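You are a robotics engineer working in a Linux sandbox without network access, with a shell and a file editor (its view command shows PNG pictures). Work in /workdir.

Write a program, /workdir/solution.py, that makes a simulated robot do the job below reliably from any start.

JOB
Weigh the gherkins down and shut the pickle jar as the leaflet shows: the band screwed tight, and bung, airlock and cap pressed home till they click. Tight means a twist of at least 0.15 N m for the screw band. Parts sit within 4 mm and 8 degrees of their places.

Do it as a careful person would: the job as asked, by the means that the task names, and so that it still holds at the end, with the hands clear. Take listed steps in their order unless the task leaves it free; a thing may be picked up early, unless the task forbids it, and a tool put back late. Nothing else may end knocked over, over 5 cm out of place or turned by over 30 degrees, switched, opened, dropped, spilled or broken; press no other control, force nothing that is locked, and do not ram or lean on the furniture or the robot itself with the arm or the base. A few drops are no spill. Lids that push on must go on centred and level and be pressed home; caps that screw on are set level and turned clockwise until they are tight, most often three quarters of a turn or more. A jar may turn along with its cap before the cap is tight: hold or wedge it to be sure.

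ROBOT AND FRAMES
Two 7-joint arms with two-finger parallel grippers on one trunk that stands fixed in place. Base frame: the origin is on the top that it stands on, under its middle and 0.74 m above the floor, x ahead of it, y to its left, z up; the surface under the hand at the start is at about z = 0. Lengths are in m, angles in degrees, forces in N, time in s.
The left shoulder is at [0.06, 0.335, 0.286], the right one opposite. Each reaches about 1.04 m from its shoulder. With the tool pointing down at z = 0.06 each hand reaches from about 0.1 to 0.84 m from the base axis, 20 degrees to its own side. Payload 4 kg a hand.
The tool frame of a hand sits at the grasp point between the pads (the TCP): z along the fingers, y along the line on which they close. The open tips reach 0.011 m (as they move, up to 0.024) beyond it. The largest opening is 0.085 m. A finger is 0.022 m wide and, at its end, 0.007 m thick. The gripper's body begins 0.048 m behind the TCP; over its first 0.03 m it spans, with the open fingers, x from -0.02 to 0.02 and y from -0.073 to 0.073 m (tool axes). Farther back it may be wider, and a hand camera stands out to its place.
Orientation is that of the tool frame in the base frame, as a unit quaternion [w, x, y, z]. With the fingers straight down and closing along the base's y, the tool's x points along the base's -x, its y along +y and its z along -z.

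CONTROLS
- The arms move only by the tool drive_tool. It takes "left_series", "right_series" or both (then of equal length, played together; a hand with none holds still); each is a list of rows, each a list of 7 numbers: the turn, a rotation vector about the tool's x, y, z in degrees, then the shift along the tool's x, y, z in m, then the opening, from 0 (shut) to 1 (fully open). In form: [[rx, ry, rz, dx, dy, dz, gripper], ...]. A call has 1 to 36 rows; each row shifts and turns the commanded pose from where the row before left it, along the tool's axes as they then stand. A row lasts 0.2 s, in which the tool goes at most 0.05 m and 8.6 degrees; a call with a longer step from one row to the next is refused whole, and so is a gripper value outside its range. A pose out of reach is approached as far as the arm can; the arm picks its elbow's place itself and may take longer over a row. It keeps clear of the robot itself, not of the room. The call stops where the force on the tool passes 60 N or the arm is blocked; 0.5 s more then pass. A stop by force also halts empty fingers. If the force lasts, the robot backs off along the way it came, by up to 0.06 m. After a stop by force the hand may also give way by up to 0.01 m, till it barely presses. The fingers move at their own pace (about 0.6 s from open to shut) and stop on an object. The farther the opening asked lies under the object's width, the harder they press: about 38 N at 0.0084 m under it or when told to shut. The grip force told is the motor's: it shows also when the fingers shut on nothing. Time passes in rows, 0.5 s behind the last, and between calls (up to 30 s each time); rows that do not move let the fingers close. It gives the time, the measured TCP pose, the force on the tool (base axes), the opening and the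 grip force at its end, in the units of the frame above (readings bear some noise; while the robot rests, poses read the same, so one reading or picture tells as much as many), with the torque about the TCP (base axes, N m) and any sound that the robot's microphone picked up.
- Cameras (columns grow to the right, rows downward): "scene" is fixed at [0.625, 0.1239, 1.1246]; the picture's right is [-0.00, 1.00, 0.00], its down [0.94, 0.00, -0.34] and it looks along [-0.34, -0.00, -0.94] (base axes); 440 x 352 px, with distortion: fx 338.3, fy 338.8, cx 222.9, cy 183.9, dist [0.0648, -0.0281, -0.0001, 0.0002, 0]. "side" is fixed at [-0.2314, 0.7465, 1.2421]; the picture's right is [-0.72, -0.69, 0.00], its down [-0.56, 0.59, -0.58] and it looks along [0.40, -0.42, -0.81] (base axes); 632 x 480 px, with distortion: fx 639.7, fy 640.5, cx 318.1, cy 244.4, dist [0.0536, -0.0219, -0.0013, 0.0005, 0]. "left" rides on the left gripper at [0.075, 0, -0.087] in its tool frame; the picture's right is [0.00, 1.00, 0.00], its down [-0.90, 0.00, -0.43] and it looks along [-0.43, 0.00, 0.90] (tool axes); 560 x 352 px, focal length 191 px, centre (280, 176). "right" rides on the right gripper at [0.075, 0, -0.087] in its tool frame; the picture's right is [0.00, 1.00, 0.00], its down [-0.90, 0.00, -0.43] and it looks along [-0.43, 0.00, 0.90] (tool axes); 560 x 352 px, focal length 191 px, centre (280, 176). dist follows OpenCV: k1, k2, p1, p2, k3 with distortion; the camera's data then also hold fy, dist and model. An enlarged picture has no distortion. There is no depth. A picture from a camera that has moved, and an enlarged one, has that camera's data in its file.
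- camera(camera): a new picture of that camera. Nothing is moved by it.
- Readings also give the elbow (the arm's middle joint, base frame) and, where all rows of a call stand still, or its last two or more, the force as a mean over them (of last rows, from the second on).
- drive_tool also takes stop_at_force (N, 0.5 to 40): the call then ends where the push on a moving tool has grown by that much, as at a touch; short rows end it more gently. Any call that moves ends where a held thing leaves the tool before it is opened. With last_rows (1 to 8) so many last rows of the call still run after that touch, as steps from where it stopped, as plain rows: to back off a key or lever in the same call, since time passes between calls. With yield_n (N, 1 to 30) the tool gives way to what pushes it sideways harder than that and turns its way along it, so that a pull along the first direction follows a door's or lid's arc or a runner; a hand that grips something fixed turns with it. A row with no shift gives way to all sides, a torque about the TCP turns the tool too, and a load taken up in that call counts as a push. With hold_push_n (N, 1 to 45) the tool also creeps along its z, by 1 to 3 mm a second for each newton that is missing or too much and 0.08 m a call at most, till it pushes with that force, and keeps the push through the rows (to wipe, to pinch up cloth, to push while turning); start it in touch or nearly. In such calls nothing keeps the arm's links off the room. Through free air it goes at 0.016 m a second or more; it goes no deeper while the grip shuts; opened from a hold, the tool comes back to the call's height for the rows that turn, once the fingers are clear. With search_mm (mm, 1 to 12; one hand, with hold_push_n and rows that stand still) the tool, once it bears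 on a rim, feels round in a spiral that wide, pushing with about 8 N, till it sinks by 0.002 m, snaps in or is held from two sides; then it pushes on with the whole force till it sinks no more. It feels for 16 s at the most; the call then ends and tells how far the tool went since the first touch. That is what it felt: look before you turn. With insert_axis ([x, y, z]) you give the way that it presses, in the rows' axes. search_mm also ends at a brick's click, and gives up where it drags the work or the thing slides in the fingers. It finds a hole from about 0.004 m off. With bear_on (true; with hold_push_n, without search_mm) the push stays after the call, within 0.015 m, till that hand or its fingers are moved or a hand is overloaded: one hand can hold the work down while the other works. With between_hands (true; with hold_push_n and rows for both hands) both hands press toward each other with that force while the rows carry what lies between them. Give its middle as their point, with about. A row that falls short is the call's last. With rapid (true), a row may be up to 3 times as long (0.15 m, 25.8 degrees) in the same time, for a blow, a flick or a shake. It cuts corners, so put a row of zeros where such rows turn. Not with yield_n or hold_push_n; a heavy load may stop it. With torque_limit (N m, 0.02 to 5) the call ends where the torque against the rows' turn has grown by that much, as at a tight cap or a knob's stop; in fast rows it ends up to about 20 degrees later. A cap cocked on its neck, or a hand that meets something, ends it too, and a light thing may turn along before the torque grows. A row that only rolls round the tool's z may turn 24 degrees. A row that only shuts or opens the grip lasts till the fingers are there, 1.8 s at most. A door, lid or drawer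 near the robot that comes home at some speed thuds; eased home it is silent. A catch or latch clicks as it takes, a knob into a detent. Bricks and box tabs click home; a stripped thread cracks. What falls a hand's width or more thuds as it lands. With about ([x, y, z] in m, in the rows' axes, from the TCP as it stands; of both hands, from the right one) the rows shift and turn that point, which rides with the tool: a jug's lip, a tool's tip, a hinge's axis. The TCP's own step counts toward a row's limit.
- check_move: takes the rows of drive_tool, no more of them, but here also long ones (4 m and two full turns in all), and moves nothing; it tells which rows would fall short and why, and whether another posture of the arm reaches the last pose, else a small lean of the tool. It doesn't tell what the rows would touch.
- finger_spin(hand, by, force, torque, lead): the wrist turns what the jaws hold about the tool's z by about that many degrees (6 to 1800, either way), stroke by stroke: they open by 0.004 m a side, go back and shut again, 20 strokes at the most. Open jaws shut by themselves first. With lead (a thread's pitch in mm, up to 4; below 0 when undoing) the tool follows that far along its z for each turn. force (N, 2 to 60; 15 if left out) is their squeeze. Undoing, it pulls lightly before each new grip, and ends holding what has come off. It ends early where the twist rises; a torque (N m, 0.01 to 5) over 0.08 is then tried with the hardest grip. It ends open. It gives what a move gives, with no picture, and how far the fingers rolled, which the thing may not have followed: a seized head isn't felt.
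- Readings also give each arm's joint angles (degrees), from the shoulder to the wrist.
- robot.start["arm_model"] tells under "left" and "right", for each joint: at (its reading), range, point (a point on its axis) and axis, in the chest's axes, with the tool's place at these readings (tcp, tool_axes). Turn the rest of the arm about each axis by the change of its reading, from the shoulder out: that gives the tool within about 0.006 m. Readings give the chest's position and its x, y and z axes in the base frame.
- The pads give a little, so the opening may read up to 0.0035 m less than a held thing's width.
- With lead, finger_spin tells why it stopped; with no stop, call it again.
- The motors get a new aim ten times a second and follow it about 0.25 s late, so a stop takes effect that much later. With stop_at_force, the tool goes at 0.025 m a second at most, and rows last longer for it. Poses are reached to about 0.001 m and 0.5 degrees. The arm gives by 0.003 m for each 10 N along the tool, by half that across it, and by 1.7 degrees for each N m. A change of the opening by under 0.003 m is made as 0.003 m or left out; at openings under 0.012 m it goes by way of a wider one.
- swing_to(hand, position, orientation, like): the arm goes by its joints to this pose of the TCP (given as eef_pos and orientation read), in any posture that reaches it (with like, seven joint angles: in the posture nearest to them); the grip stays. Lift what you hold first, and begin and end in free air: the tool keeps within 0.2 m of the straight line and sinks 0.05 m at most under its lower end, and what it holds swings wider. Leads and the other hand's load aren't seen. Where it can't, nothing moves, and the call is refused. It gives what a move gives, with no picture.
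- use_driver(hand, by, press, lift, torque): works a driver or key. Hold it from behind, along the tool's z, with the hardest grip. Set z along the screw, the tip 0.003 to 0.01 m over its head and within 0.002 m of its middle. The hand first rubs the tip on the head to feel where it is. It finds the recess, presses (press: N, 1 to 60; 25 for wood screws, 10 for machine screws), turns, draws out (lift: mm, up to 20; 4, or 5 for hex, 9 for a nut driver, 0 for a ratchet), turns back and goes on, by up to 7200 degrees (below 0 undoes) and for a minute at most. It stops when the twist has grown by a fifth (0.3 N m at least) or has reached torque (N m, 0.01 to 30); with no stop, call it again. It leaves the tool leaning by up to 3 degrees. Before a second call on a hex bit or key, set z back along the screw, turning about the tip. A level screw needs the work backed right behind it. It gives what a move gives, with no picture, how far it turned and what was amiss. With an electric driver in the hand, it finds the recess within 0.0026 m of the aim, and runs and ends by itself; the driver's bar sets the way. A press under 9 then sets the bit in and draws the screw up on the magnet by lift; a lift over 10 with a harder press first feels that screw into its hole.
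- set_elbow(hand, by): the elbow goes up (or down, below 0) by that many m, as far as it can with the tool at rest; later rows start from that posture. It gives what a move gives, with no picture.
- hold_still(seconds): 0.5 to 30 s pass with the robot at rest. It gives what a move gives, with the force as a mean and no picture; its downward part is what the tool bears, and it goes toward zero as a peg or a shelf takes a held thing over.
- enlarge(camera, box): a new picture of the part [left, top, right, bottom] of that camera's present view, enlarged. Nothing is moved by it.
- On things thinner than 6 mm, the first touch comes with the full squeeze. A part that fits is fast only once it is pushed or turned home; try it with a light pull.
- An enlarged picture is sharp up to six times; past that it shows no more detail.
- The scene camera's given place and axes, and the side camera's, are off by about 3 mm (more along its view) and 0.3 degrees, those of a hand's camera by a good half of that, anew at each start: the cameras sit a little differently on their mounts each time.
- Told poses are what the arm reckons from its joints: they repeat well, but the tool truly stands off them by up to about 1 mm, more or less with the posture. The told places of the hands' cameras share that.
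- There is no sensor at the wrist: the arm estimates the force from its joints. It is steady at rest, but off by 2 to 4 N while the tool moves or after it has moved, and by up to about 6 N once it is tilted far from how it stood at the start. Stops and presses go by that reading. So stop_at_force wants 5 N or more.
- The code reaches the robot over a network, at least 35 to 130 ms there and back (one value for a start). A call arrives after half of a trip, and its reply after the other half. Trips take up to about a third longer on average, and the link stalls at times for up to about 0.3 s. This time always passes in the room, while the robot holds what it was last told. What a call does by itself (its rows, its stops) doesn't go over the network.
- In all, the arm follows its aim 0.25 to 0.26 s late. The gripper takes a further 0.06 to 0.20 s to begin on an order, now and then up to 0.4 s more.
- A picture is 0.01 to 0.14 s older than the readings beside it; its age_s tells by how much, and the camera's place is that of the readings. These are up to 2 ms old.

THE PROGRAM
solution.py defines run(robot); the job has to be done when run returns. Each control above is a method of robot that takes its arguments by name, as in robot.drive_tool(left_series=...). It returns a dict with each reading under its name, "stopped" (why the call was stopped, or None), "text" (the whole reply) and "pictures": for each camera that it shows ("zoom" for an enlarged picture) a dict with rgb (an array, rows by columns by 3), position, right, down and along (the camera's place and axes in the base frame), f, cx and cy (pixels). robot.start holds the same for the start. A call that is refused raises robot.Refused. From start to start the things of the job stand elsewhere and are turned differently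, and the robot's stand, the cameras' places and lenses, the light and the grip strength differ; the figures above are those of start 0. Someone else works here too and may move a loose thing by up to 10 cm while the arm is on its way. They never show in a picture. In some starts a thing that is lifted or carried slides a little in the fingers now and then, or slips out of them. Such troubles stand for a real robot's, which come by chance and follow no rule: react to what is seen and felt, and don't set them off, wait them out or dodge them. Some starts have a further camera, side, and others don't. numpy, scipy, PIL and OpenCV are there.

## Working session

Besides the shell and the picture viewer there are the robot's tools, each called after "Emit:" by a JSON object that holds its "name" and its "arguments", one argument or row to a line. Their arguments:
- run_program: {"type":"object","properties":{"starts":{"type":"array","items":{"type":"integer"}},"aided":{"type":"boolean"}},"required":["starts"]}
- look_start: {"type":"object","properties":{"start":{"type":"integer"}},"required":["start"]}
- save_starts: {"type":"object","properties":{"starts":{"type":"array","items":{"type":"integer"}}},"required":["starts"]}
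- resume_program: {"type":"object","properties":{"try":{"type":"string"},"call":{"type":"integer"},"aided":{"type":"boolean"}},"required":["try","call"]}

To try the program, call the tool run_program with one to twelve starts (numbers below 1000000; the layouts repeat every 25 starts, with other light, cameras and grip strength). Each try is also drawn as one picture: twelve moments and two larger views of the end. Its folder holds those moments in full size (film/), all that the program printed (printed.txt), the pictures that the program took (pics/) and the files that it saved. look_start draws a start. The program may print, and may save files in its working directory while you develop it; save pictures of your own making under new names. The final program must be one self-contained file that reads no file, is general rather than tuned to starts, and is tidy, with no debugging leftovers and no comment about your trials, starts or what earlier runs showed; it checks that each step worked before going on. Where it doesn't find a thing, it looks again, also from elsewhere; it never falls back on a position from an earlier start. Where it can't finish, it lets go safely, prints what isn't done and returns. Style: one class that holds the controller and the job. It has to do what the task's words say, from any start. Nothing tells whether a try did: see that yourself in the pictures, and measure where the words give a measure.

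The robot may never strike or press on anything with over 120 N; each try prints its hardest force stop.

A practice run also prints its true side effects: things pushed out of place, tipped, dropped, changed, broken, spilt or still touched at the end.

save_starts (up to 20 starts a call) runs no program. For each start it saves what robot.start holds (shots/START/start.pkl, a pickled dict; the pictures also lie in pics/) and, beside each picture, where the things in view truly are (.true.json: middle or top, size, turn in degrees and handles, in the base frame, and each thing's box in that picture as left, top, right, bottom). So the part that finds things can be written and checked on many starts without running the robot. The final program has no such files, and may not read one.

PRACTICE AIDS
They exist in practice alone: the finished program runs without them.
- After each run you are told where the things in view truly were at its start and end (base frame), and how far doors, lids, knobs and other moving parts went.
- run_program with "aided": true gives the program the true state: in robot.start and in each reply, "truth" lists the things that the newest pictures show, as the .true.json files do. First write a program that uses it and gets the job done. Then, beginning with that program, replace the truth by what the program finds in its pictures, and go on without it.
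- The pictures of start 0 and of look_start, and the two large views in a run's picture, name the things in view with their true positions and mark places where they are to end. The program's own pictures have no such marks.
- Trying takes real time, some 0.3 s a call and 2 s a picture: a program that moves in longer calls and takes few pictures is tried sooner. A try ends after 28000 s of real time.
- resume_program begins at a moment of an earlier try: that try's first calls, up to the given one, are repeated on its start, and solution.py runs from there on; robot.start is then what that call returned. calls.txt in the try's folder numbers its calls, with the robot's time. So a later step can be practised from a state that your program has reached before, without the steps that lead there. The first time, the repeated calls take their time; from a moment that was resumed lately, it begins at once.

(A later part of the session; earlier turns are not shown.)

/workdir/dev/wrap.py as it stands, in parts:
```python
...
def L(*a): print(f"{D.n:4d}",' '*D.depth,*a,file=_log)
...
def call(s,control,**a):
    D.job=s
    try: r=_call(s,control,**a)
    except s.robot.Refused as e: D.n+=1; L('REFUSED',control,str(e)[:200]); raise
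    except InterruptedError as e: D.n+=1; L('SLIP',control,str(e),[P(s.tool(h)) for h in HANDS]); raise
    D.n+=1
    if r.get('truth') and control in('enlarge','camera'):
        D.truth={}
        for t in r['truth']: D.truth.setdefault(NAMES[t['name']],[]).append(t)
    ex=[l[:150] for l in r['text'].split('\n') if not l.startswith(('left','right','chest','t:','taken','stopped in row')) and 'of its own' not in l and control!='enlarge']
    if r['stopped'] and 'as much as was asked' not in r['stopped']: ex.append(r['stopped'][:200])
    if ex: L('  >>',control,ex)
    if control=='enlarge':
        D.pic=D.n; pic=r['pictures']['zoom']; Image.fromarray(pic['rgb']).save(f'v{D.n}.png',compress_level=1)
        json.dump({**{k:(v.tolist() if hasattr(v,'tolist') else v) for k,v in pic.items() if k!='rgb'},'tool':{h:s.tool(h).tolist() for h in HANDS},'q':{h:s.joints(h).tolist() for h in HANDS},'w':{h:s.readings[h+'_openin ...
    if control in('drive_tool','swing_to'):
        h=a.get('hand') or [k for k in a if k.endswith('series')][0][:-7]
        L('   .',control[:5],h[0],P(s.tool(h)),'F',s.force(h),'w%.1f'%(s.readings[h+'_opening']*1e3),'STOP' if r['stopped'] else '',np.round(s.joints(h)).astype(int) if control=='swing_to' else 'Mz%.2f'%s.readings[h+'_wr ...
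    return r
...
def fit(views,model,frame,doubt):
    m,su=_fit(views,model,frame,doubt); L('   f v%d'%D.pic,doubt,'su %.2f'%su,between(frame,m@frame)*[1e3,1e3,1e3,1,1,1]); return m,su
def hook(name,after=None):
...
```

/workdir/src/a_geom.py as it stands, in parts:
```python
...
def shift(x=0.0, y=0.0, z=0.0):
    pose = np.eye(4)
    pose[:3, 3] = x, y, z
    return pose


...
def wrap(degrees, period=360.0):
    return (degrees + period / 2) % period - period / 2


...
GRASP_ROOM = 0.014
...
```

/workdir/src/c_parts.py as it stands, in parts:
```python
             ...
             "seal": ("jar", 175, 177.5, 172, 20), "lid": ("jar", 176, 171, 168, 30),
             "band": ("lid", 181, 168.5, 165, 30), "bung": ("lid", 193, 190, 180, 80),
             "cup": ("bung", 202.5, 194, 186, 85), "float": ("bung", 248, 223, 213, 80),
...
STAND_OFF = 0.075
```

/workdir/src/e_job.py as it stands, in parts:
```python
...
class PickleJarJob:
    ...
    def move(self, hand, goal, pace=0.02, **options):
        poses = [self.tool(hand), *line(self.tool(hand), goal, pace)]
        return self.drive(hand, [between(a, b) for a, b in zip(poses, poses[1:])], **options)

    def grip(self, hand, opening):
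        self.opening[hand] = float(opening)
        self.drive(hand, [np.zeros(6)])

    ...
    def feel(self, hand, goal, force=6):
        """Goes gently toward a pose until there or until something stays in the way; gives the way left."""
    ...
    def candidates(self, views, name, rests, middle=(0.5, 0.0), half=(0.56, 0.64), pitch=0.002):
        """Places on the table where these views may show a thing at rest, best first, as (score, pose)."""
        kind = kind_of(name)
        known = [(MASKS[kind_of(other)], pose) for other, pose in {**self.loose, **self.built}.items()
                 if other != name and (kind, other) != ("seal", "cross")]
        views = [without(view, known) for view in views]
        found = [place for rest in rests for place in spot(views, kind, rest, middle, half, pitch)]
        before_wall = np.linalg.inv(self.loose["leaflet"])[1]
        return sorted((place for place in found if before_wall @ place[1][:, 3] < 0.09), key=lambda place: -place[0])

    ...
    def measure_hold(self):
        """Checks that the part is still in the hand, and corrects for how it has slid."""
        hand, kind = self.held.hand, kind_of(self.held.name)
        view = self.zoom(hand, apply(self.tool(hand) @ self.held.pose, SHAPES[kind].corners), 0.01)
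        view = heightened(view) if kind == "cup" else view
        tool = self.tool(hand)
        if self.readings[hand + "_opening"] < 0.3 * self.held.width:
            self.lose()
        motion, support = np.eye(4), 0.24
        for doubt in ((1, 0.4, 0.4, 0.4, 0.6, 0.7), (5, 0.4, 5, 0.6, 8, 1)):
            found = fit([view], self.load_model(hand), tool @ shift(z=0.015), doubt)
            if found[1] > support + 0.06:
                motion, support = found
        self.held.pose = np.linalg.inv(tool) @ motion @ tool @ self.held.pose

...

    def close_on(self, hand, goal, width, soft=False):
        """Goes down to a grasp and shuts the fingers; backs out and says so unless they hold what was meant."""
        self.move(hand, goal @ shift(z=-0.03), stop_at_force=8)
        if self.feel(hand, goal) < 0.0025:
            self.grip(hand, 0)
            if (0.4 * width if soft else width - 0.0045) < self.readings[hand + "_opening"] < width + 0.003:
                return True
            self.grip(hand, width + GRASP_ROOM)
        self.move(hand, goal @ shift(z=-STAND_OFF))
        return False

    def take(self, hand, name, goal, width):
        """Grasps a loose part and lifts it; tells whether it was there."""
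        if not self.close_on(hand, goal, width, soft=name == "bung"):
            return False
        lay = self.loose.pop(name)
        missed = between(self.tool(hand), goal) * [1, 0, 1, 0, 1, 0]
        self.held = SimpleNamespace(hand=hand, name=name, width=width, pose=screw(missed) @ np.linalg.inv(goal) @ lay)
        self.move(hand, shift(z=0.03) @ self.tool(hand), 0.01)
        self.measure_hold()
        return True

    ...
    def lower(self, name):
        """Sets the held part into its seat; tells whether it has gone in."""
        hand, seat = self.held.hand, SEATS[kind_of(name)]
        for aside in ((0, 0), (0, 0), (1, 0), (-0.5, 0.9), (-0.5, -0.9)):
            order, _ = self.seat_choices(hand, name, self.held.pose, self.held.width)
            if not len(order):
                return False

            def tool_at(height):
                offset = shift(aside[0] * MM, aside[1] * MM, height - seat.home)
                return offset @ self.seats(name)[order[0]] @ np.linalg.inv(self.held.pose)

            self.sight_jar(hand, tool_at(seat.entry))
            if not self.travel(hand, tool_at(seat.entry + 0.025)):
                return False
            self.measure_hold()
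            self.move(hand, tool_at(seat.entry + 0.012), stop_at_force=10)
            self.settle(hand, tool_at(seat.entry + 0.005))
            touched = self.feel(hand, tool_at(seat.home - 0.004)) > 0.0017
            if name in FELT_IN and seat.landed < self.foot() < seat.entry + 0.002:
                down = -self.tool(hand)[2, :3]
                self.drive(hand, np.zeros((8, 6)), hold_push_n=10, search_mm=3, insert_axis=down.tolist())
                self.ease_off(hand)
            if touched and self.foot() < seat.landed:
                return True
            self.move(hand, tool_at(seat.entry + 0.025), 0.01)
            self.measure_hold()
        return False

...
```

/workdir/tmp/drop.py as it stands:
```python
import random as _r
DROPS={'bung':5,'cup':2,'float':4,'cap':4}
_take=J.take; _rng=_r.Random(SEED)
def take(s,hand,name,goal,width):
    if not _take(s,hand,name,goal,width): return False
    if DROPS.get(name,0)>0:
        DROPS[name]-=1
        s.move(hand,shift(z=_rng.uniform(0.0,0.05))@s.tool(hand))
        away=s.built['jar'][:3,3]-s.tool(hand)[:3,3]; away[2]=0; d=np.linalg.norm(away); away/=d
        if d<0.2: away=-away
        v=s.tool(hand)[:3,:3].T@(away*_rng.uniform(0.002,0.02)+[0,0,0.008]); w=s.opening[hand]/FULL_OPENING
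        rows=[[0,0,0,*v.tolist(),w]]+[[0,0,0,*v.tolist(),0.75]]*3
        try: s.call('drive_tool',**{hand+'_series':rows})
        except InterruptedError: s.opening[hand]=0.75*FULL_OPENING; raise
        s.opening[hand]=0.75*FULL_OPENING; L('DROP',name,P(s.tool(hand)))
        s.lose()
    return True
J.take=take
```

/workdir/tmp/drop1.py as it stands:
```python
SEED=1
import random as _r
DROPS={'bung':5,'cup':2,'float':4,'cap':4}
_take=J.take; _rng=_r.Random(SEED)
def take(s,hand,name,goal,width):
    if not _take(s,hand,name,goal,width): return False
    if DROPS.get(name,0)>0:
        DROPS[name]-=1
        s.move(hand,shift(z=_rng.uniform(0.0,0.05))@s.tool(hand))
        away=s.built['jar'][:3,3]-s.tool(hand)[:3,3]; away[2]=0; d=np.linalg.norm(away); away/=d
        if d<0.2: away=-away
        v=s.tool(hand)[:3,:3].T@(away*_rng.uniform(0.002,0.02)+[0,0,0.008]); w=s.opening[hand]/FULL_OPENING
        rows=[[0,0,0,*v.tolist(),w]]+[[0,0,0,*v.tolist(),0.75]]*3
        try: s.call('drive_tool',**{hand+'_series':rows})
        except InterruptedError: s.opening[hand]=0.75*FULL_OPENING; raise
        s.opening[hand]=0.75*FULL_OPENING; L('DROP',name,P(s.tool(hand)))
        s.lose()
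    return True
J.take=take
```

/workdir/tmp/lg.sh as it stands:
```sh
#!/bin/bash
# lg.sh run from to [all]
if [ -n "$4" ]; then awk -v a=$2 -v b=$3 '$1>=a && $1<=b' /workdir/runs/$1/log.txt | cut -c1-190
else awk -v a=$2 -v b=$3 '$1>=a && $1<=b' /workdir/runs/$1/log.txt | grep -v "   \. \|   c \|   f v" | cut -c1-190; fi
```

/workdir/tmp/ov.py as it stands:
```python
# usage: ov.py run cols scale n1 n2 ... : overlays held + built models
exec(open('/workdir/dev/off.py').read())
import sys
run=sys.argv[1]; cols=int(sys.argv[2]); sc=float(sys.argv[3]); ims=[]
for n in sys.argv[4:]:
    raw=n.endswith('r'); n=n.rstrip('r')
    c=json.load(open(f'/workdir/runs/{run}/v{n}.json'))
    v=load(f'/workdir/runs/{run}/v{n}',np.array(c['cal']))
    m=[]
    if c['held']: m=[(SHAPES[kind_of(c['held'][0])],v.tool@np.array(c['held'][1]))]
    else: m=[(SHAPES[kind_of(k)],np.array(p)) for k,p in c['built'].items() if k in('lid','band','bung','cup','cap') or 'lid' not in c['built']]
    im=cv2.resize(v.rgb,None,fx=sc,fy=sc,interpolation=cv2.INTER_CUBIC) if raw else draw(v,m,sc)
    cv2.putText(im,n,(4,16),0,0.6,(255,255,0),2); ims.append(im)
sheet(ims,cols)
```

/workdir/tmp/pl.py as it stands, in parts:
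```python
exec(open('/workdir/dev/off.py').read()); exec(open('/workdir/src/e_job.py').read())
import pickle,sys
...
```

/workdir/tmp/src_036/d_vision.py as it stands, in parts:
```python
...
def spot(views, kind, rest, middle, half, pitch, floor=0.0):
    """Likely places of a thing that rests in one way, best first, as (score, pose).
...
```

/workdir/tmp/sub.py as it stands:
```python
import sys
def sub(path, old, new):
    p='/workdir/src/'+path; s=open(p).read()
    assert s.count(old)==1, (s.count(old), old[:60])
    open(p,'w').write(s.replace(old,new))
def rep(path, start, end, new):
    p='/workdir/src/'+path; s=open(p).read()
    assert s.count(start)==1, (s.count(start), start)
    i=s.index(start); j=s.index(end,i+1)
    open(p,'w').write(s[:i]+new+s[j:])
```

```bash
cd /workdir; tmp/lg.sh 039_start0 0 230 | grep -v "= plan\|= feel\|close_on" | cut -c1-150
```

```text
   0  { fit_part bung
   0   { pick bung
   5    = measure right bung -> True (485.4,158.4,0.0 y-0 t0.1)T(485,158,11 f0 y-22 t0)
  13    = measure_hold -> None bung(484.7,159.6,30.3 y0 t0.3)T(484,159,41 f30 y-23 t0)
  15    DROP bung (548.7,183.2,105.9 y45 t179.9)
  15   { recover bung
  15    { search bung .
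  21    = search bung -> None (506.0,166.0,21.6 y180 t180.0)
  21   = recover bung -> False 
  21   { pick bung
  25    = measure left bung -> True (507.7,167.6,-0.1 y-0 t0.2)T(508,167,11 f0 y-21 t0)
  29    = measure left bung -> True (507.5,166.4,-0.6 y-0 t0.2)T(508,167,11 f0 y-21 t0)
  37    = measure_hold -> None bung(505.4,167.8,26.5 y-0 t1.3)T(508,167,41 f30 y-24 t1)
  39    DROP bung (532.8,176.4,138.1 y-15 t179.5)
  39   { recover bung
  39    { search bung .
  44    = search bung -> None (516.0,172.0,21.6 y180 t180.0)
  44   = recover bung -> False 
  44   { pick bung
  48    = measure left bung -> True (518.4,172.1,-0.3 y0 t0.2)T(518,172,11 f0 y-62 t0)
  52    = measure left bung -> True (518.3,171.5,-0.6 y-0 t0.0)T(518,172,11 f0 y-62 t0)
  60    = measure_hold -> None bung(516.2,171.9,26.6 y0 t1.4)T(519,172,41 f30 y-63 t0)
  62    DROP bung (555.2,185.7,124.5 y-15 t179.5)
  62   { recover bung
  62    { search bung .
  67    = search bung -> None (538.0,180.0,21.6 y180 t180.0)
  67   = recover bung -> False 
  67   { pick bung
  71    = measure left bung -> True (539.5,181.2,-0.3 y0 t0.2)T(540,181,11 f0 y-79 t0)
  75    = measure left bung -> True (539.5,180.4,-0.8 y0 t0.2)T(540,181,11 f0 y-79 t0)
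  83    = measure_hold -> None bung(537.3,182.4,26.1 y0 t1.7)T(539,181,40 f29 y-81 t0)
  85    DROP bung (478.7,156.1,130.4 y-30 t179.6)
  85   { recover bung
  85    { search bung .
  90    = search bung -> None (516.0,172.0,21.6 y180 t180.0)
  90   = recover bung -> False 
  90   { pick bung
  95    = measure left bung -> True (515.5,172.0,-0.1 y0 t0.2)T(515,171,11 f0 y-105 t0)
  99    = measure left bung -> True (515.3,170.9,-0.5 y-0 t0.0)T(515,171,11 f0 y-105 t0)
 107    = measure_hold -> None bung(512.4,171.0,26.0 y-0 t1.5)T(515,171,40 f29 y-105 t0)
 109    DROP bung (524.9,174.4,102.9 y-15 t179.8)
 109   { recover bung
 109    { search bung .
 114    = search bung -> None (523.6,167.3,5.9 y-100 t61.0)
 114   = recover bung -> False 
 114   { pick bung
 119    = measure left bung -> True (522.3,168.7,5.5 y-95 t61.1)T(522,160,11 f-11 y-136 t63)
 127    = measure_hold -> None bung(522.1,170.2,35.4 y-95 t63.3)T(521,161,41 f19 y-137 t63)
 127   = pick bung -> True 
 127   { lower bung
 132    = sight -> True (339.6,100.2,0.0 y-0 t0.0)T(340,101,88 f0 y-93 t0)
 135    = measure_hold -> None bung(340.4,100.4,218.1 y150 t0.2)T(341,100,229 f218 y128 t0)
 143      >> drive_tool ['the left tool went since the first touch: [-0.0008, -0.0003, -0.0018]', 'stopped in row 8 (left hand): it sank and bears aga
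 144   = lower bung -> True 
 147   { press left bung 0
 154   = press left bung -> False 
 158    = sight -> True (340.0,99.9,0.0 y0 t0.0)T(340,101,88 f0 y-93 t0)
 161    = sight -> True (339.8,99.7,0.0 y0 t0.0)T(340,101,88 f0 y-93 t0)
 161   = inspect left bung -> (337.4,100.6,180.2 y149 t0.8) T(340,100,201 f179 y108 t44)
 161   { pick bung
 165    = measure left bung -> False (337.4,100.6,180.2 y149 t0.8)T(340,100,201 f179 y108 t44)
 165    { search bung .
 224  END ['grid', 'weight 1', 'weight 2', 'seal', 'lid', 'band'] t 918.6 cpu 51.790320298000005
```

```bash
cd /workdir; tmp/lg.sh 039_start0 25 37 a| cut -c1-150; tmp/lg.sh 039_start0 119 156 a| cut -c1-250; python3 tmp/ov.py 039_start0 3 0.9 13 37 60 127 135 158r
```

```text
  25        f v25 (4, 4, 0.5, 0.3, 0.3, np.int64(0)) su 0.27 [-4.3  4.8  0.3 -0.  -0.   0. ]
  25        c bung [(0.77, [508.0, 174.0]), (0.21, [506.0, 126.0])]
  25        c bung [(0.61, [518.0, 183.0]), (0.26, [507.0, 149.0])]
  25        c bung [(0.36, [508.0, 197.0]), (0.2, [515.0, 129.0])]
  25        c bung [(0.66, [508.0, 207.0]), (0.25, [506.0, 151.0])]
  25        f v25 (4, 4, 0.5, 0.3, 0.3, np.int64(0)) su 0.77 [-0.3 -6.5 -0.1  0.2 -0.   0. ]
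  25        f v25 (4, 4, 0.5, 0.3, 0.3, np.int64(0)) su 0.25 [ 2.9 -5.  -0.3 -0.  -0.   0. ]
  25        f v25 (4, 4, 0.5, 0.3, 0.3, np.int64(7)) su 0.14 [ 3.5  0.4  0.  -0.   0.  -0.2]
  25        f v25 (4, 4, 0.5, 0.3, 0.3, np.int64(7)) su 0.17 [-1.1  1.2  0.  -0.   0.   2.9]
  25        f v25 (4, 4, 0.5, 0.3, 0.3, np.int64(7)) su 0.13 [ 0.9 -4.6 -0.1  0.  -0.  -4.5]
  25        f v25 (4, 4, 0.5, 0.3, 0.3, np.int64(7)) su 0.23 [-1.5  1.1  0.1  0.   0.  -4.1]
  25        f v25 (4, 4, 0.5, 0.3, 0.3, np.int64(0)) su 0.20 [ 3.  -3.6 -0.1  0.  -0.   0. ]
  25        f v25 (4, 4, 0.5, 0.3, 0.3, np.int64(0)) su 0.29 [ 1.5 15.2  0.6 -0.  -0.   0. ]
  25        f v25 (4, 4, 0.5, 0.3, 0.3, np.int64(7)) su 0.17 [-4.5 -1.7 -0.1  0.   0.   3.4]
  25        f v25 (4, 4, 0.5, 0.3, 0.3, np.int64(7)) su 0.18 [ -5.5  -6.3  -0.2   0.   -0.  -12.4]
  25    = measure left bung -> True (507.7,167.6,-0.1 y-0 t0.2)T(508,167,11 f0 y-21 t0)
  25    = plan bung -> (1.132,left,379) 
  26       . drive l (505.9,103.6,77.1 y-90 t134.8) F [-1.1  0.5  1.3] w85.1  Mz-0.06
  27       . swing l (507.3,167.0,111.8 y-15 t180.0) F [-0.3  1.5  0.3] w85.1  [-20  35   1  97  -1  48  -4]
  29        f v29 (4, 4, 0.5, 0.3, 0.3, np.int64(0)) su 0.98 [-0.3 -1.2 -0.4 -0.   0.   0. ]
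  29        c bung [(0.82, [508.0, 167.0]), (0.08, [511.0, 154.0])]
  29        c bung [(0.65, [515.0, 158.0]), (0.12, [483.0, 172.0])]
  29        c bung [(0.34, [500.0, 178.0]), (0.2, [518.0, 156.0])]
  29        c bung [(0.79, [503.0, 169.0]), (0.12, [506.0, 156.0])]
  29        f v29 (4, 4, 0.5, 0.3, 0.3, np.int64(0)) su 0.98 [-0.2 -0.2 -0.5 -0.   0.   0. ]
  29        f v29 (4, 4, 0.5, 0.3, 0.3, np.int64(0)) su 0.30 [-1.5  4.7  0.   0.   0.   0. ]
  29        f v29 (4, 4, 0.5, 0.3, 0.3, np.int64(7)) su 0.21 [-0.   0.6  0.   0.   0.   0.7]
  29        f v29 (4, 4, 0.5, 0.3, 0.3, np.int64(7)) su 0.52 [ 7.3 -3.3 -0.2  0.   0.1  3.7]
  29        f v29 (4, 4, 0.5, 0.3, 0.3, np.int64(7)) su 0.26 [-0.3  0.1  0.1 -0.  -0.   4.1]
  29        f v29 (4, 4, 0.5, 0.3, 0.3, np.int64(7)) su 0.25 [ 2.1  8.2 -0.  -0.   0.  -1.2]
  29        f v29 (4, 4, 0.5, 0.3, 0.3, np.int64(0)) su 0.29 [-1.7 -0.3 -0.  -0.  -0.1  0. ]
  29        f v29 (4, 4, 0.5, 0.3, 0.3, np.int64(0)) su 0.28 [-1.1  5.1  0.   0.  -0.   0. ]
  29        f v29 (4, 4, 0.5, 0.3, 0.3, np.int64(7)) su 0.45 [-5.8  6.6  0.  -0.  -0.  -0.5]
  29        f v29 (4, 4, 0.5, 0.3, 0.3, np.int64(7)) su 0.25 [ 5.3  0.1 -0.  -0.  -0.  -3.4]
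  29    = measure left bung -> True (507.5,166.4,-0.6 y-0 t0.2)T(508,167,11 f0 y-21 t0)
  29    = plan bung -> (0.4369,left,379) 
  30       . drive l (508.5,166.9,111.8 y-15 t179.8) F [-0.7  1.3  0. ] w42.0  Mz0.00
  31       . swing l (507.2,166.0,111.5 y-15 t179.8) F [-0.5  1.3  0.6] w42.0  [-21  35   1  97  -1  48  -4]
  32        . drive l (507.8,166.5,66.5 y-15 t179.7) F [-0.7  0.2  1.1] w42.0  Mz0.05
  33         . drive l (508.3,166.1,37.2 y-15 t179.5) F [-1.2 -0.2  0.1] w42.0  Mz0.06
  33     = feel left -> 0.0009823 
  34        . drive l (508.4,165.9,37.3 y-15 t179.5) F [-1.2 -0.6  0.6] w16.1  Mz0.11
  34    = close_on left -> True 
  35       . drive l (507.5,166.7,67.0 y-15 t179.5) F [-0.3  0.2 -0.6] w16.1  Mz-0.15
  37        f v37 (1, 0.4, 0.4, 0.4, 0.6, 0.7) su 0.58 [-0.  -0.2  0.6  0.   0.5 -0. ]
  37        f v37 (5, 0.4, 5, 0.6, 8, 1) su 0.84 [-1.1 -0.2  2.5  0.  -1.1  0. ]
  37    = measure_hold -> None bung(505.4,167.8,26.5 y-0 t1.3)T(508,167,41 f30 y-24 t1)
 119        f v119 (4, 4, 0.5, 0.3, 0.3, np.int64(7)) su 0.72 [-0.5  1.3 -0.4  0.1 -0.   5.2]
 119        c bung [(0.5, [521.0, 150.0]), (0.09, [518.0, 137.0])]
 119        c bung [(0.42, [513.0, 164.0]), (0.18, [523.0, 132.0])]
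 119        c bung [(0.22, [532.0, 154.0]), (0.11, [509.0, 142.0])]
 119        c bung [(0.43, [522.0, 157.0]), (0.12, [519.0, 144.0])]
 119        f v119 (4, 4, 0.5, 0.3, 0.3, np.int64(0)) su 0.42 [ 0.1  1.8 -0.1 -0.   0.   0. ]
 119        f v119 (4, 4, 0.5, 0.3, 0.3, np.int64(0)) su 0.26 [-0.3  1.1 -0.1 -0.   0.   0. ]
 119        f v119 (4, 4, 0.5, 0.3, 0.3, np.int64(7)) su 0.41 [ -0.2   0.8   0.2  -0.   -0.  -11.6]
 119        f v119 (4, 4, 0.5, 0.3, 0.3, np.int64(7)) su 0.21 [-2.4 -4.6 -0.1 -0.   0.  -9.7]
 119        f v119 (4, 4, 0.5, 0.3, 0.3, np.int64(7)) su 0.30 [-2.7  0.3  0.  -0.   0.  -2.7]
 119        f v119 (4, 4, 0.5, 0.3, 0.3, np.int64(7)) su 0.27 [ 2.5  7.   0.1 -0.   0.   9. ]
 119        f v119 (4, 4, 0.5, 0.3, 0.3, np.int64(0)) su 0.33 [-0.8  2.4  0.   0.   0.   0. ]
 119        f v119 (4, 4, 0.5, 0.3, 0.3, np.int64(0)) su 0.34 [ 2.7  9.5  0.1  0.  -0.   0. ]
 119        f v119 (4, 4, 0.5, 0.3, 0.3, np.int64(7)) su 0.20 [-6.8 -5.7 -0.   0.  -0.   7.7]
 119        f v119 (4, 4, 0.5, 0.3, 0.3, np.int64(7)) su 0.20 [-4.9 -1.7 -0.  -0.  -0.  -6.3]
 119        f v119 (4, 4, 0.5, 0.3, 0.3, np.int64(7)) su 0.21 [-2.6 -7.3 -0.   0.  -0.   5.1]
 119    = measure left bung -> True (522.3,168.7,5.5 y-95 t61.1)T(522,160,11 f-11 y-136 t63)
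 119    = plan bung -> (8.592,left,13) 
 120       . drive l (508.2,77.9,72.4 y80 t129.1) F [-0.4 -0.6  0.8] w42.0  Mz0.05
 121       . swing l (514.6,82.2,77.7 y85 t134.0) F [-1.8 -1.7  0.1] w42.0  [ -47   64    0   60   32   90 -142]
 122        . drive l (517.9,115.3,46.8 y85 t133.9) F [-2.1 -0.6  0.8] w42.0  Mz-0.20
 123         . drive l (520.1,136.8,25.6 y85 t134.0) F [-2.7 -2.   0.8] w42.0  Mz-0.22
 123     = feel left -> 0.0008046 
 124        . drive l (520.0,136.6,25.6 y85 t134.0) F [-2.2 -1.7  0.8] w14.7  Mz-0.08
 124    = close_on left -> True 
 125       . drive l (519.3,136.5,56.0 y85 t134.0) F [-1.5  0.1 -0.5] w14.7  Mz-0.11
 127        f v127 (1, 0.4, 0.4, 0.4, 0.6, 0.7) su 0.40 [ 0.9  0.2  0.3 -0.1  0.7  0.2]
 127        f v127 (5, 0.4, 5, 0.6, 8, 1) su 0.73 [ 0.2  0.2  1.4 -0.2  2.3  0.1]
 127    = measure_hold -> None bung(522.1,170.2,35.4 y-95 t63.3)T(521,161,41 f19 y-137 t63)
 127   = pick bung -> True 
 127   { lower bung
 128       . swing l (570.1,229.2,257.2 y85 t134.0) F [-0.7 -0.5  0. ] w14.7  [ -33   45   -1   66   40   95 -125]
 129       . swing l (332.5,132.9,299.4 y-30 t162.6) F [-0.4  1.3 -1. ] w14.7  [-33  18  -2  89  -1  90  -5]
 130       . swing l (332.9,133.1,269.1 y-30 t162.6) F [-1.1  1.2  0.5] w14.7  [-33  19  -3  93   0  85  -5]
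 132        f v132 (3, 3, 0.5, 0, 0, 3) su 0.86 [-0.2 -0.4 -0.4  0.   0.  -0.4]
 132        f v132 (1.2, 1.2, 0, 0, 0, 0) su 0.89 [0.1 0.4 0.  0.  0.  0. ]
 132    = sight -> True (339.6,100.2,0.0 y-0 t0.0)T(340,101,88 f0 y-93 t0)
 133       . swing l (343.0,98.2,256.7 y-30 t162.6) F [-2.   1.2  0. ] w14.7  [-37  24  -1  89  -2  85  -8]
 135        f v135 (1, 0.4, 0.4, 0.4, 0.6, 0.7) su 0.70 [-0.2 -0.4 -0.1 -0.  -0.1 -0.1]
 135        f v135 (5, 0.4, 5, 0.6, 8, 1) su 0.72 [-0.1 -0.4 -0.3 -0.  -0.2 -0.1]
 135    = measure_hold -> None bung(340.4,100.4,218.1 y150 t0.2)T(341,100,229 f218 y128 t0)
 136       . drive l (342.2,98.9,244.2 y-30 t163.1) F [-0.1  0.7  1.6] w21.6  Mz0.04
 137       . drive l (342.0,98.6,236.4 y-30 t162.8) F [-0.7  1.   1.8] w25.5  Mz0.02
 138       . drive l (343.3,98.7,237.6 y-30 t162.6) F [-1.2  0.8  0.5] w25.5  Mz0.06
 139       . drive l (342.0,98.5,236.4 y-30 t162.8) F [-0.4  1.   0. ] w25.5  Mz0.17
 140       . drive l (342.8,98.6,237.5 y-30 t162.7) F [-0.2  1.3  0. ] w25.5  Mz0.03
 141        . drive l (342.0,98.5,229.9 y-30 t162.7) F [-1.6  0.7  0.1] w26.0 STOP Mz0.03
 142        . drive l (342.5,98.1,229.7 y-30 t162.8) F [-1.  -0.3  0. ] w26.0 STOP Mz0.02
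 142    = feel left -> 0.01475 (340.1,99.7,190.7 y150 t0.1)
 143      >> drive_tool ['the left tool went since the first touch: [-0.0008, -0.0003, -0.0018]', 'stopped in row 8 (left hand): it sank and bears again, or is held from two sides; the comma
 143       . drive l (341.6,98.1,227.3 y-31 t163.7) F [-0.2  2.   1.2] w26.0 STOP Mz-0.06
 144       . drive l (341.6,98.1,227.3 y-31 t163.7) F [-0.3  1.6  1.2] w26.0  Mz-0.06
 144   = lower bung -> True 
 145      . drive l (341.2,98.0,227.4 y-31 t163.7) F [-0.7  2.6  1. ] w26.0  Mz-0.12
 146      . drive l (340.3,97.0,226.8 y-31 t163.2) F [-2.4  1.4  0.1] w40.7  Mz0.05
 147      . drive l (340.2,97.1,277.6 y-31 t163.5) F [-1.8  0.8 -0.5] w40.7  Mz-0.13
 147   { press left bung 0
 148       . swing l (340.3,100.1,251.7 y-30 t179.9) F [-0.8  0.4  0.4] w40.7  [-37  11  -2 105   0  64  -9]
 149       . drive l (340.3,100.1,251.7 y-30 t179.9) F [-0.7  0.4  0.5] w0.0  Mz0.02
 150       . drive l (339.9,100.0,242.1 y-30 t179.8) F [-0.5  0.1  0.8] w0.0  Mz-0.04
 151        . drive l (340.2,100.0,241.9 y-30 t179.9) F [0.  0.4 1.3] w0.0 STOP Mz-0.03
 152        . drive l (340.1,100.0,241.6 y-30 t179.8) F [-0.2  0.6  2. ] w0.0 STOP Mz0.00
 152    = feel left -> 0.01936 
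 153       . drive l (340.1,100.0,241.6 y-30 t179.9) F [-0.3  0.6  1.8] w0.0  Mz0.00
 154       . drive l (339.9,100.2,251.8 y-30 t179.8) F [-0.1  0.2 -0.1] w0.0  Mz-0.16
 154   = press left bung -> False 
 155       . drive l (339.8,100.9,251.2 y-30 t179.5) F [-0.1 -0.1 -0.1] w85.1  Mz-0.21
 156       . swing l (296.7,124.1,250.5 y-30 t179.6) F [0.1 0.1 0.5] w85.1  [-38   5  -4 113   1  62 -12]
```

View /workdir/tmp/m.png

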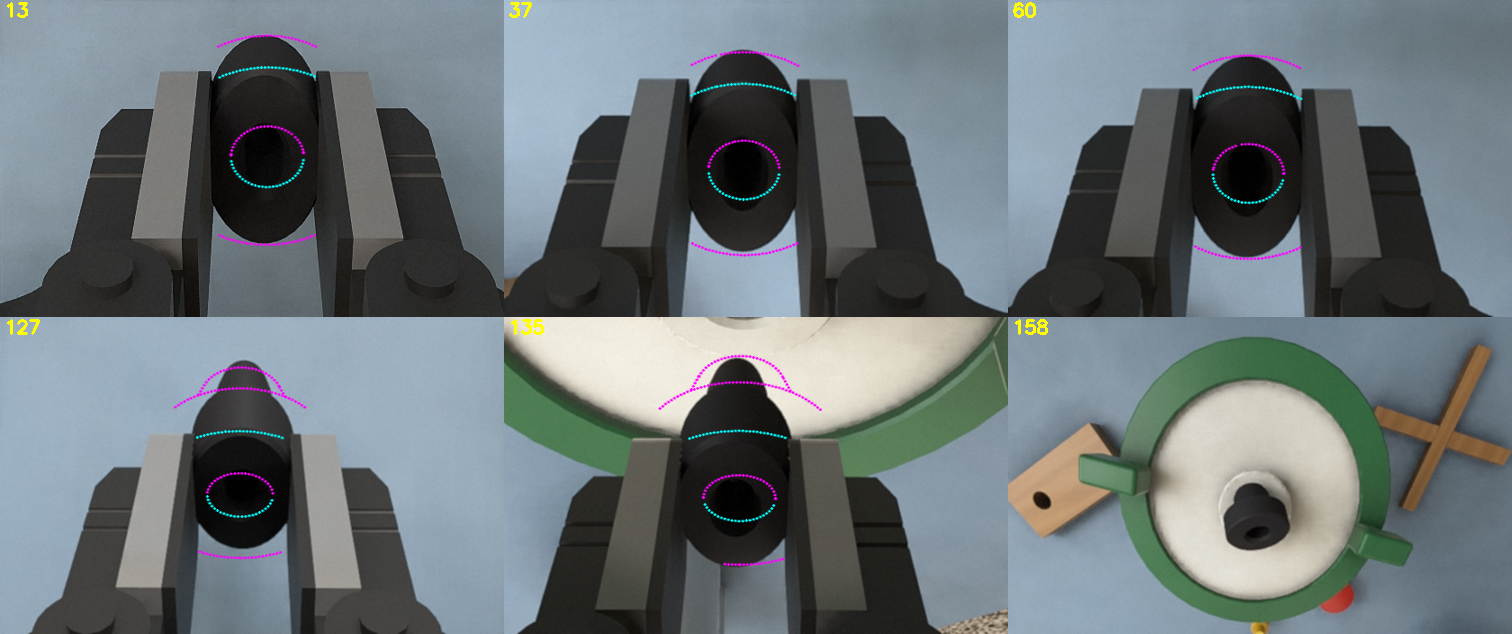

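```bash
cd /workdir; python3 - <<'E'
exec(open('/workdir/tmp/sub.py').read())
rep('e_job.py','    def close_on(self','    def take(self','''    def holding(self, hand, width):
        """Whether the fingers press on something about this wide."""
        return -0.0045 < self.readings[hand + "_opening"] - width < 0.003 and self.readings[hand + "_gripper_force"] > 3

    def close_on(self, hand, goal, width, soft=False):
        """Goes down to a grasp and shuts the fingers; backs out and says so unless they hold what was meant."""
        self.move(hand, goal @ shift(z=-0.03), stop_at_force=8)
        if self.feel(hand, goal) < 0.0025:
            self.grip(hand, width - 0.0035 if soft else 0)
            if self.holding(hand, width):
                return True
            self.grip(hand, width + GRASP_ROOM)
        self.move(hand, goal @ shift(z=-STAND_OFF))
        return False

''')
sub('e_job.py','''        if self.readings[hand + "_opening"] < 0.3 * self.held.width:
''','''        if self.readings[hand + "_opening"] < 0.3 * self.held.width or self.readings[hand + "_gripper_force"] < 1.5:
''')
sub('e_job.py','hold_push_n=10, search_mm=3','hold_push_n=18, search_mm=3')
sub('c_parts.py','"bung": ("lid", 193, 190, 180, 80)','"bung": ("lid", 193, 186, 180, 80)')
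sub('e_job.py','''        found = [place for rest in rests for place in spot(views, kind, rest, middle, half, pitch)]
''','''        found = [(score * (0.85 if index else 1), pose) for index, rest in enumerate(rests)
                 for score, pose in spot(views, kind, rest, middle, half, pitch)]
''')
w=open('/workdir/dev/wrap.py').read()
w=w.replace("'w%.1f'%(s.readings[h+'_opening']*1e3),","'w%.1f/%.0f'%(s.readings[h+'_opening']*1e3,s.readings[h+'_gripper_force']),")
w=w.replace("L('   f v%d'%D.pic,doubt,","L('   f v%d'%D.pic,[float(d) for d in doubt],")
open('/workdir/dev/wrap.py','w').write(w)
E
sed -i "s/DROPS={.*/DROPS={'bung':3,'cup':2,'float':4,'cap':4}/; s/_rng.uniform(0.002,0.02)/_rng.uniform(0.015,0.035)/" tmp/drop.py; (echo SEED=2; cat tmp/drop.py) > tmp/drop1.py; dev/exp.sh runs/036_start0/state350.pkl tmp/drop1.py
```

```text
(no output)
```

Emit:
{"name": "resume_program", "arguments": {
  "try": "036_start0",
  "call": 350,
  "aided": true
}}

```text
start 0: the program ran to its end; ended at 672 s after 68 calls; force stops 0; side effects: none; picture: runs/040_start0/film.png
truly, at the start (base frame, m): pressing grid middle [0.203, 0.29, 0.018], turned 108.0 degrees; marble weight middle [0.522, 0.323, 0.016], turned -157.0 degrees; marble weight middle [0.287, 0.504, 0.016], turned 6.0 degrees; rubber seal middle [0.162, -0.144, 0.002], turned 178.0 degrees; jar lid middle [0.479, -0.124, 0.013], turned 178.0 degrees; airlock float middle [0.194, 0.18, 0.022], turned 2.0 degrees; screw band middle [0.359, -0.322, 0.023], turned -98.0 degrees; rubber bung middle [0.485, 0.158, 0.011], turned -22.0 degrees; airlock cup middle [0.392, 0.485, 0.018], turned -101.0 degrees; airlock cap middle [0.184, 0.085, 0.012], turned -88.0 degrees;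 pickle jar middle [0.34, 0.1, 0.088], turned -90.0 degrees; seal holder middle [0.285, -0.07, 0.006], turned -45.0 degrees; leaflet middle [0.68, -0.001, 0.133], turned -94.0 degrees; airlock holder middle [0.43, 0.27, 0.01], turned -90.0 degrees
truly, at the end (base frame, m): pressing grid middle [0.34, 0.102, 0.144], turned 105.0 degrees; jar lid middle [0.34, 0.1, 0.18], turned -157.0 degrees; airlock float middle [0.194, 0.18, 0.022], turned 2.0 degrees; screw band middle [0.34, 0.101, 0.181], turned 45.0 degrees; rubber bung middle [0.483, 0.16, 0.011], turned -22.0 degrees; airlock cup middle [0.392, 0.485, 0.018], turned -101.0 degrees; airlock cap middle [0.184, 0.085, 0.012], turned -88.0 degrees
Stopped: the bung could not be picked up
Not done: bung, cup, float, cap
```

```bash
cd /workdir; tmp/lg.sh 040_start0 0 900 | grep -v "= plan\|= feel\|close_on.*True\|recover\|{ search\|{ pick\|= sight" | cut -c1-140; tmp/lg.sh 040_start0 9 12 a
```

```text
   0  { fit_part bung
   5    = measure right bung -> True (485.6,158.5,0.1 y-0 t0.1)T(485,158,11 f0 y-22 t0)
  12    = close_on right -> False 
  16    = measure right bung -> True (485.5,158.5,0.2 y-0 t0.2)T(485,158,11 f0 y-22 t0)
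  23    = close_on right -> False 
  27    = measure right bung -> True (485.3,158.6,0.2 y-0 t0.3)T(485,159,11 f0 y-22 t0)
  34    = close_on right -> False 
  38    = measure right bung -> True (484.7,159.3,0.2 y-0 t0.3)T(485,159,11 f0 y-22 t0)
  45    = close_on right -> False 
  49    = measure right bung -> True (484.1,160.0,0.1 y-0 t0.4)T(484,160,11 f0 y-22 t0)
  56    = close_on right -> False 
  60    = measure right bung -> True (483.5,159.8,0.2 y-0 t0.5)T(483,160,11 f0 y-22 t0)
  67    = close_on right -> False 
  68  END ['grid', 'weight 1', 'weight 2', 'seal', 'lid', 'band'] t 671.8 cpu 8.095291135
   9         . drive r (485.6,158.3,37.2 y45 t180.0) F [ 1.4 -1.5 -0.3] w42.5/0  Mz0.42
   9     = feel right -> 0.0003269 
  10        . drive r (485.8,158.3,37.7 y45 t180.0) F [ 1.  -1.   0.2] w25.3/2  Mz0.38
  11        . drive r (485.7,158.3,37.6 y45 t180.0) F [ 0.6 -0.8 -0.2] w41.6/0  Mz0.39
  12        . drive r (485.7,158.7,112.2 y45 t179.7) F [-0.3 -1.2 -0.6] w41.6/0  Mz0.17
  12    = close_on right -> False 
  12    = plan bung -> (11.26,right,511) 
```

```bash
cd /workdir; python3 - <<'E'
exec(open('/workdir/tmp/sub.py').read())
rep('e_job.py','    def holding(self','    def take(self','''    def close_on(self, hand, goal, width, soft=False):
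        """Goes down to a grasp and shuts the fingers; backs out and says so unless they hold what was meant."""
        self.move(hand, goal @ shift(z=-0.03), stop_at_force=8)
        if self.feel(hand, goal) < 0.0025:
            self.grip(hand, width - 0.006 if soft else 0)
            narrower = width - self.readings[hand + "_opening"]
            if -0.003 < narrower < (0.008 if soft else 0.0045) and self.readings[hand + "_gripper_force"] > 1.5:
                return True
            self.grip(hand, width + GRASP_ROOM)
        self.move(hand, goal @ shift(z=-STAND_OFF))
        return False

''')
sub('e_job.py','''self.readings[hand + "_gripper_force"] < 1.5:''','''self.readings[hand + "_gripper_force"] < 1:''')
E
dev/exp.sh runs/036_start0/state350.pkl tmp/drop1.py
```

```text
(no output)
```

Emit:
{"name": "resume_program", "arguments": {
  "try": "036_start0",
  "call": 350,
  "aided": true
}}

```text
start 0: the program ran to its end; ended at 1783 s after 815 calls; force stops 0; side effects: none; picture: runs/041_start0/film.png
truly, at the start (base frame, m): pressing grid middle [0.203, 0.29, 0.018], turned 108.0 degrees; marble weight middle [0.522, 0.323, 0.016], turned -157.0 degrees; marble weight middle [0.287, 0.504, 0.016], turned 6.0 degrees; rubber seal middle [0.162, -0.144, 0.002], turned 178.0 degrees; jar lid middle [0.479, -0.124, 0.013], turned 178.0 degrees; airlock float middle [0.194, 0.18, 0.022], turned 2.0 degrees; screw band middle [0.359, -0.322, 0.023], turned -98.0 degrees; rubber bung middle [0.485, 0.158, 0.011], turned -22.0 degrees; airlock cup middle [0.392, 0.485, 0.018], turned -101.0 degrees; airlock cap middle [0.184, 0.085, 0.012], turned -88.0 degrees; pickle jar middle [0.34, 0.1, 0.088], turned -90.0 degrees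; seal holder middle [0.285, -0.07, 0.006], turned -45.0 degrees; leaflet middle [0.68, -0.001, 0.133], turned -94.0 degrees; airlock holder middle [0.43, 0.27, 0.01], turned -90.0 degrees
truly, at the end (base frame, m): pressing grid middle [0.345, 0.085, 0.144], turned 124.0 degrees; jar lid middle [0.344, 0.084, 0.18], turned -139.0 degrees; airlock float middle [0.345, 0.083, 0.235], turned 86.0 degrees; screw band middle [0.344, 0.085, 0.181], turned 63.0 degrees; rubber bung middle [0.344, 0.084, 0.191], turned -44.0 degrees; airlock cup middle [0.344, 0.084, 0.217], turned 147.0 degrees; airlock cap middle [0.525, 0.188, 0.012], turned -89.0 degrees
Stopped: the cap would not go into its place
Not done: cap
```

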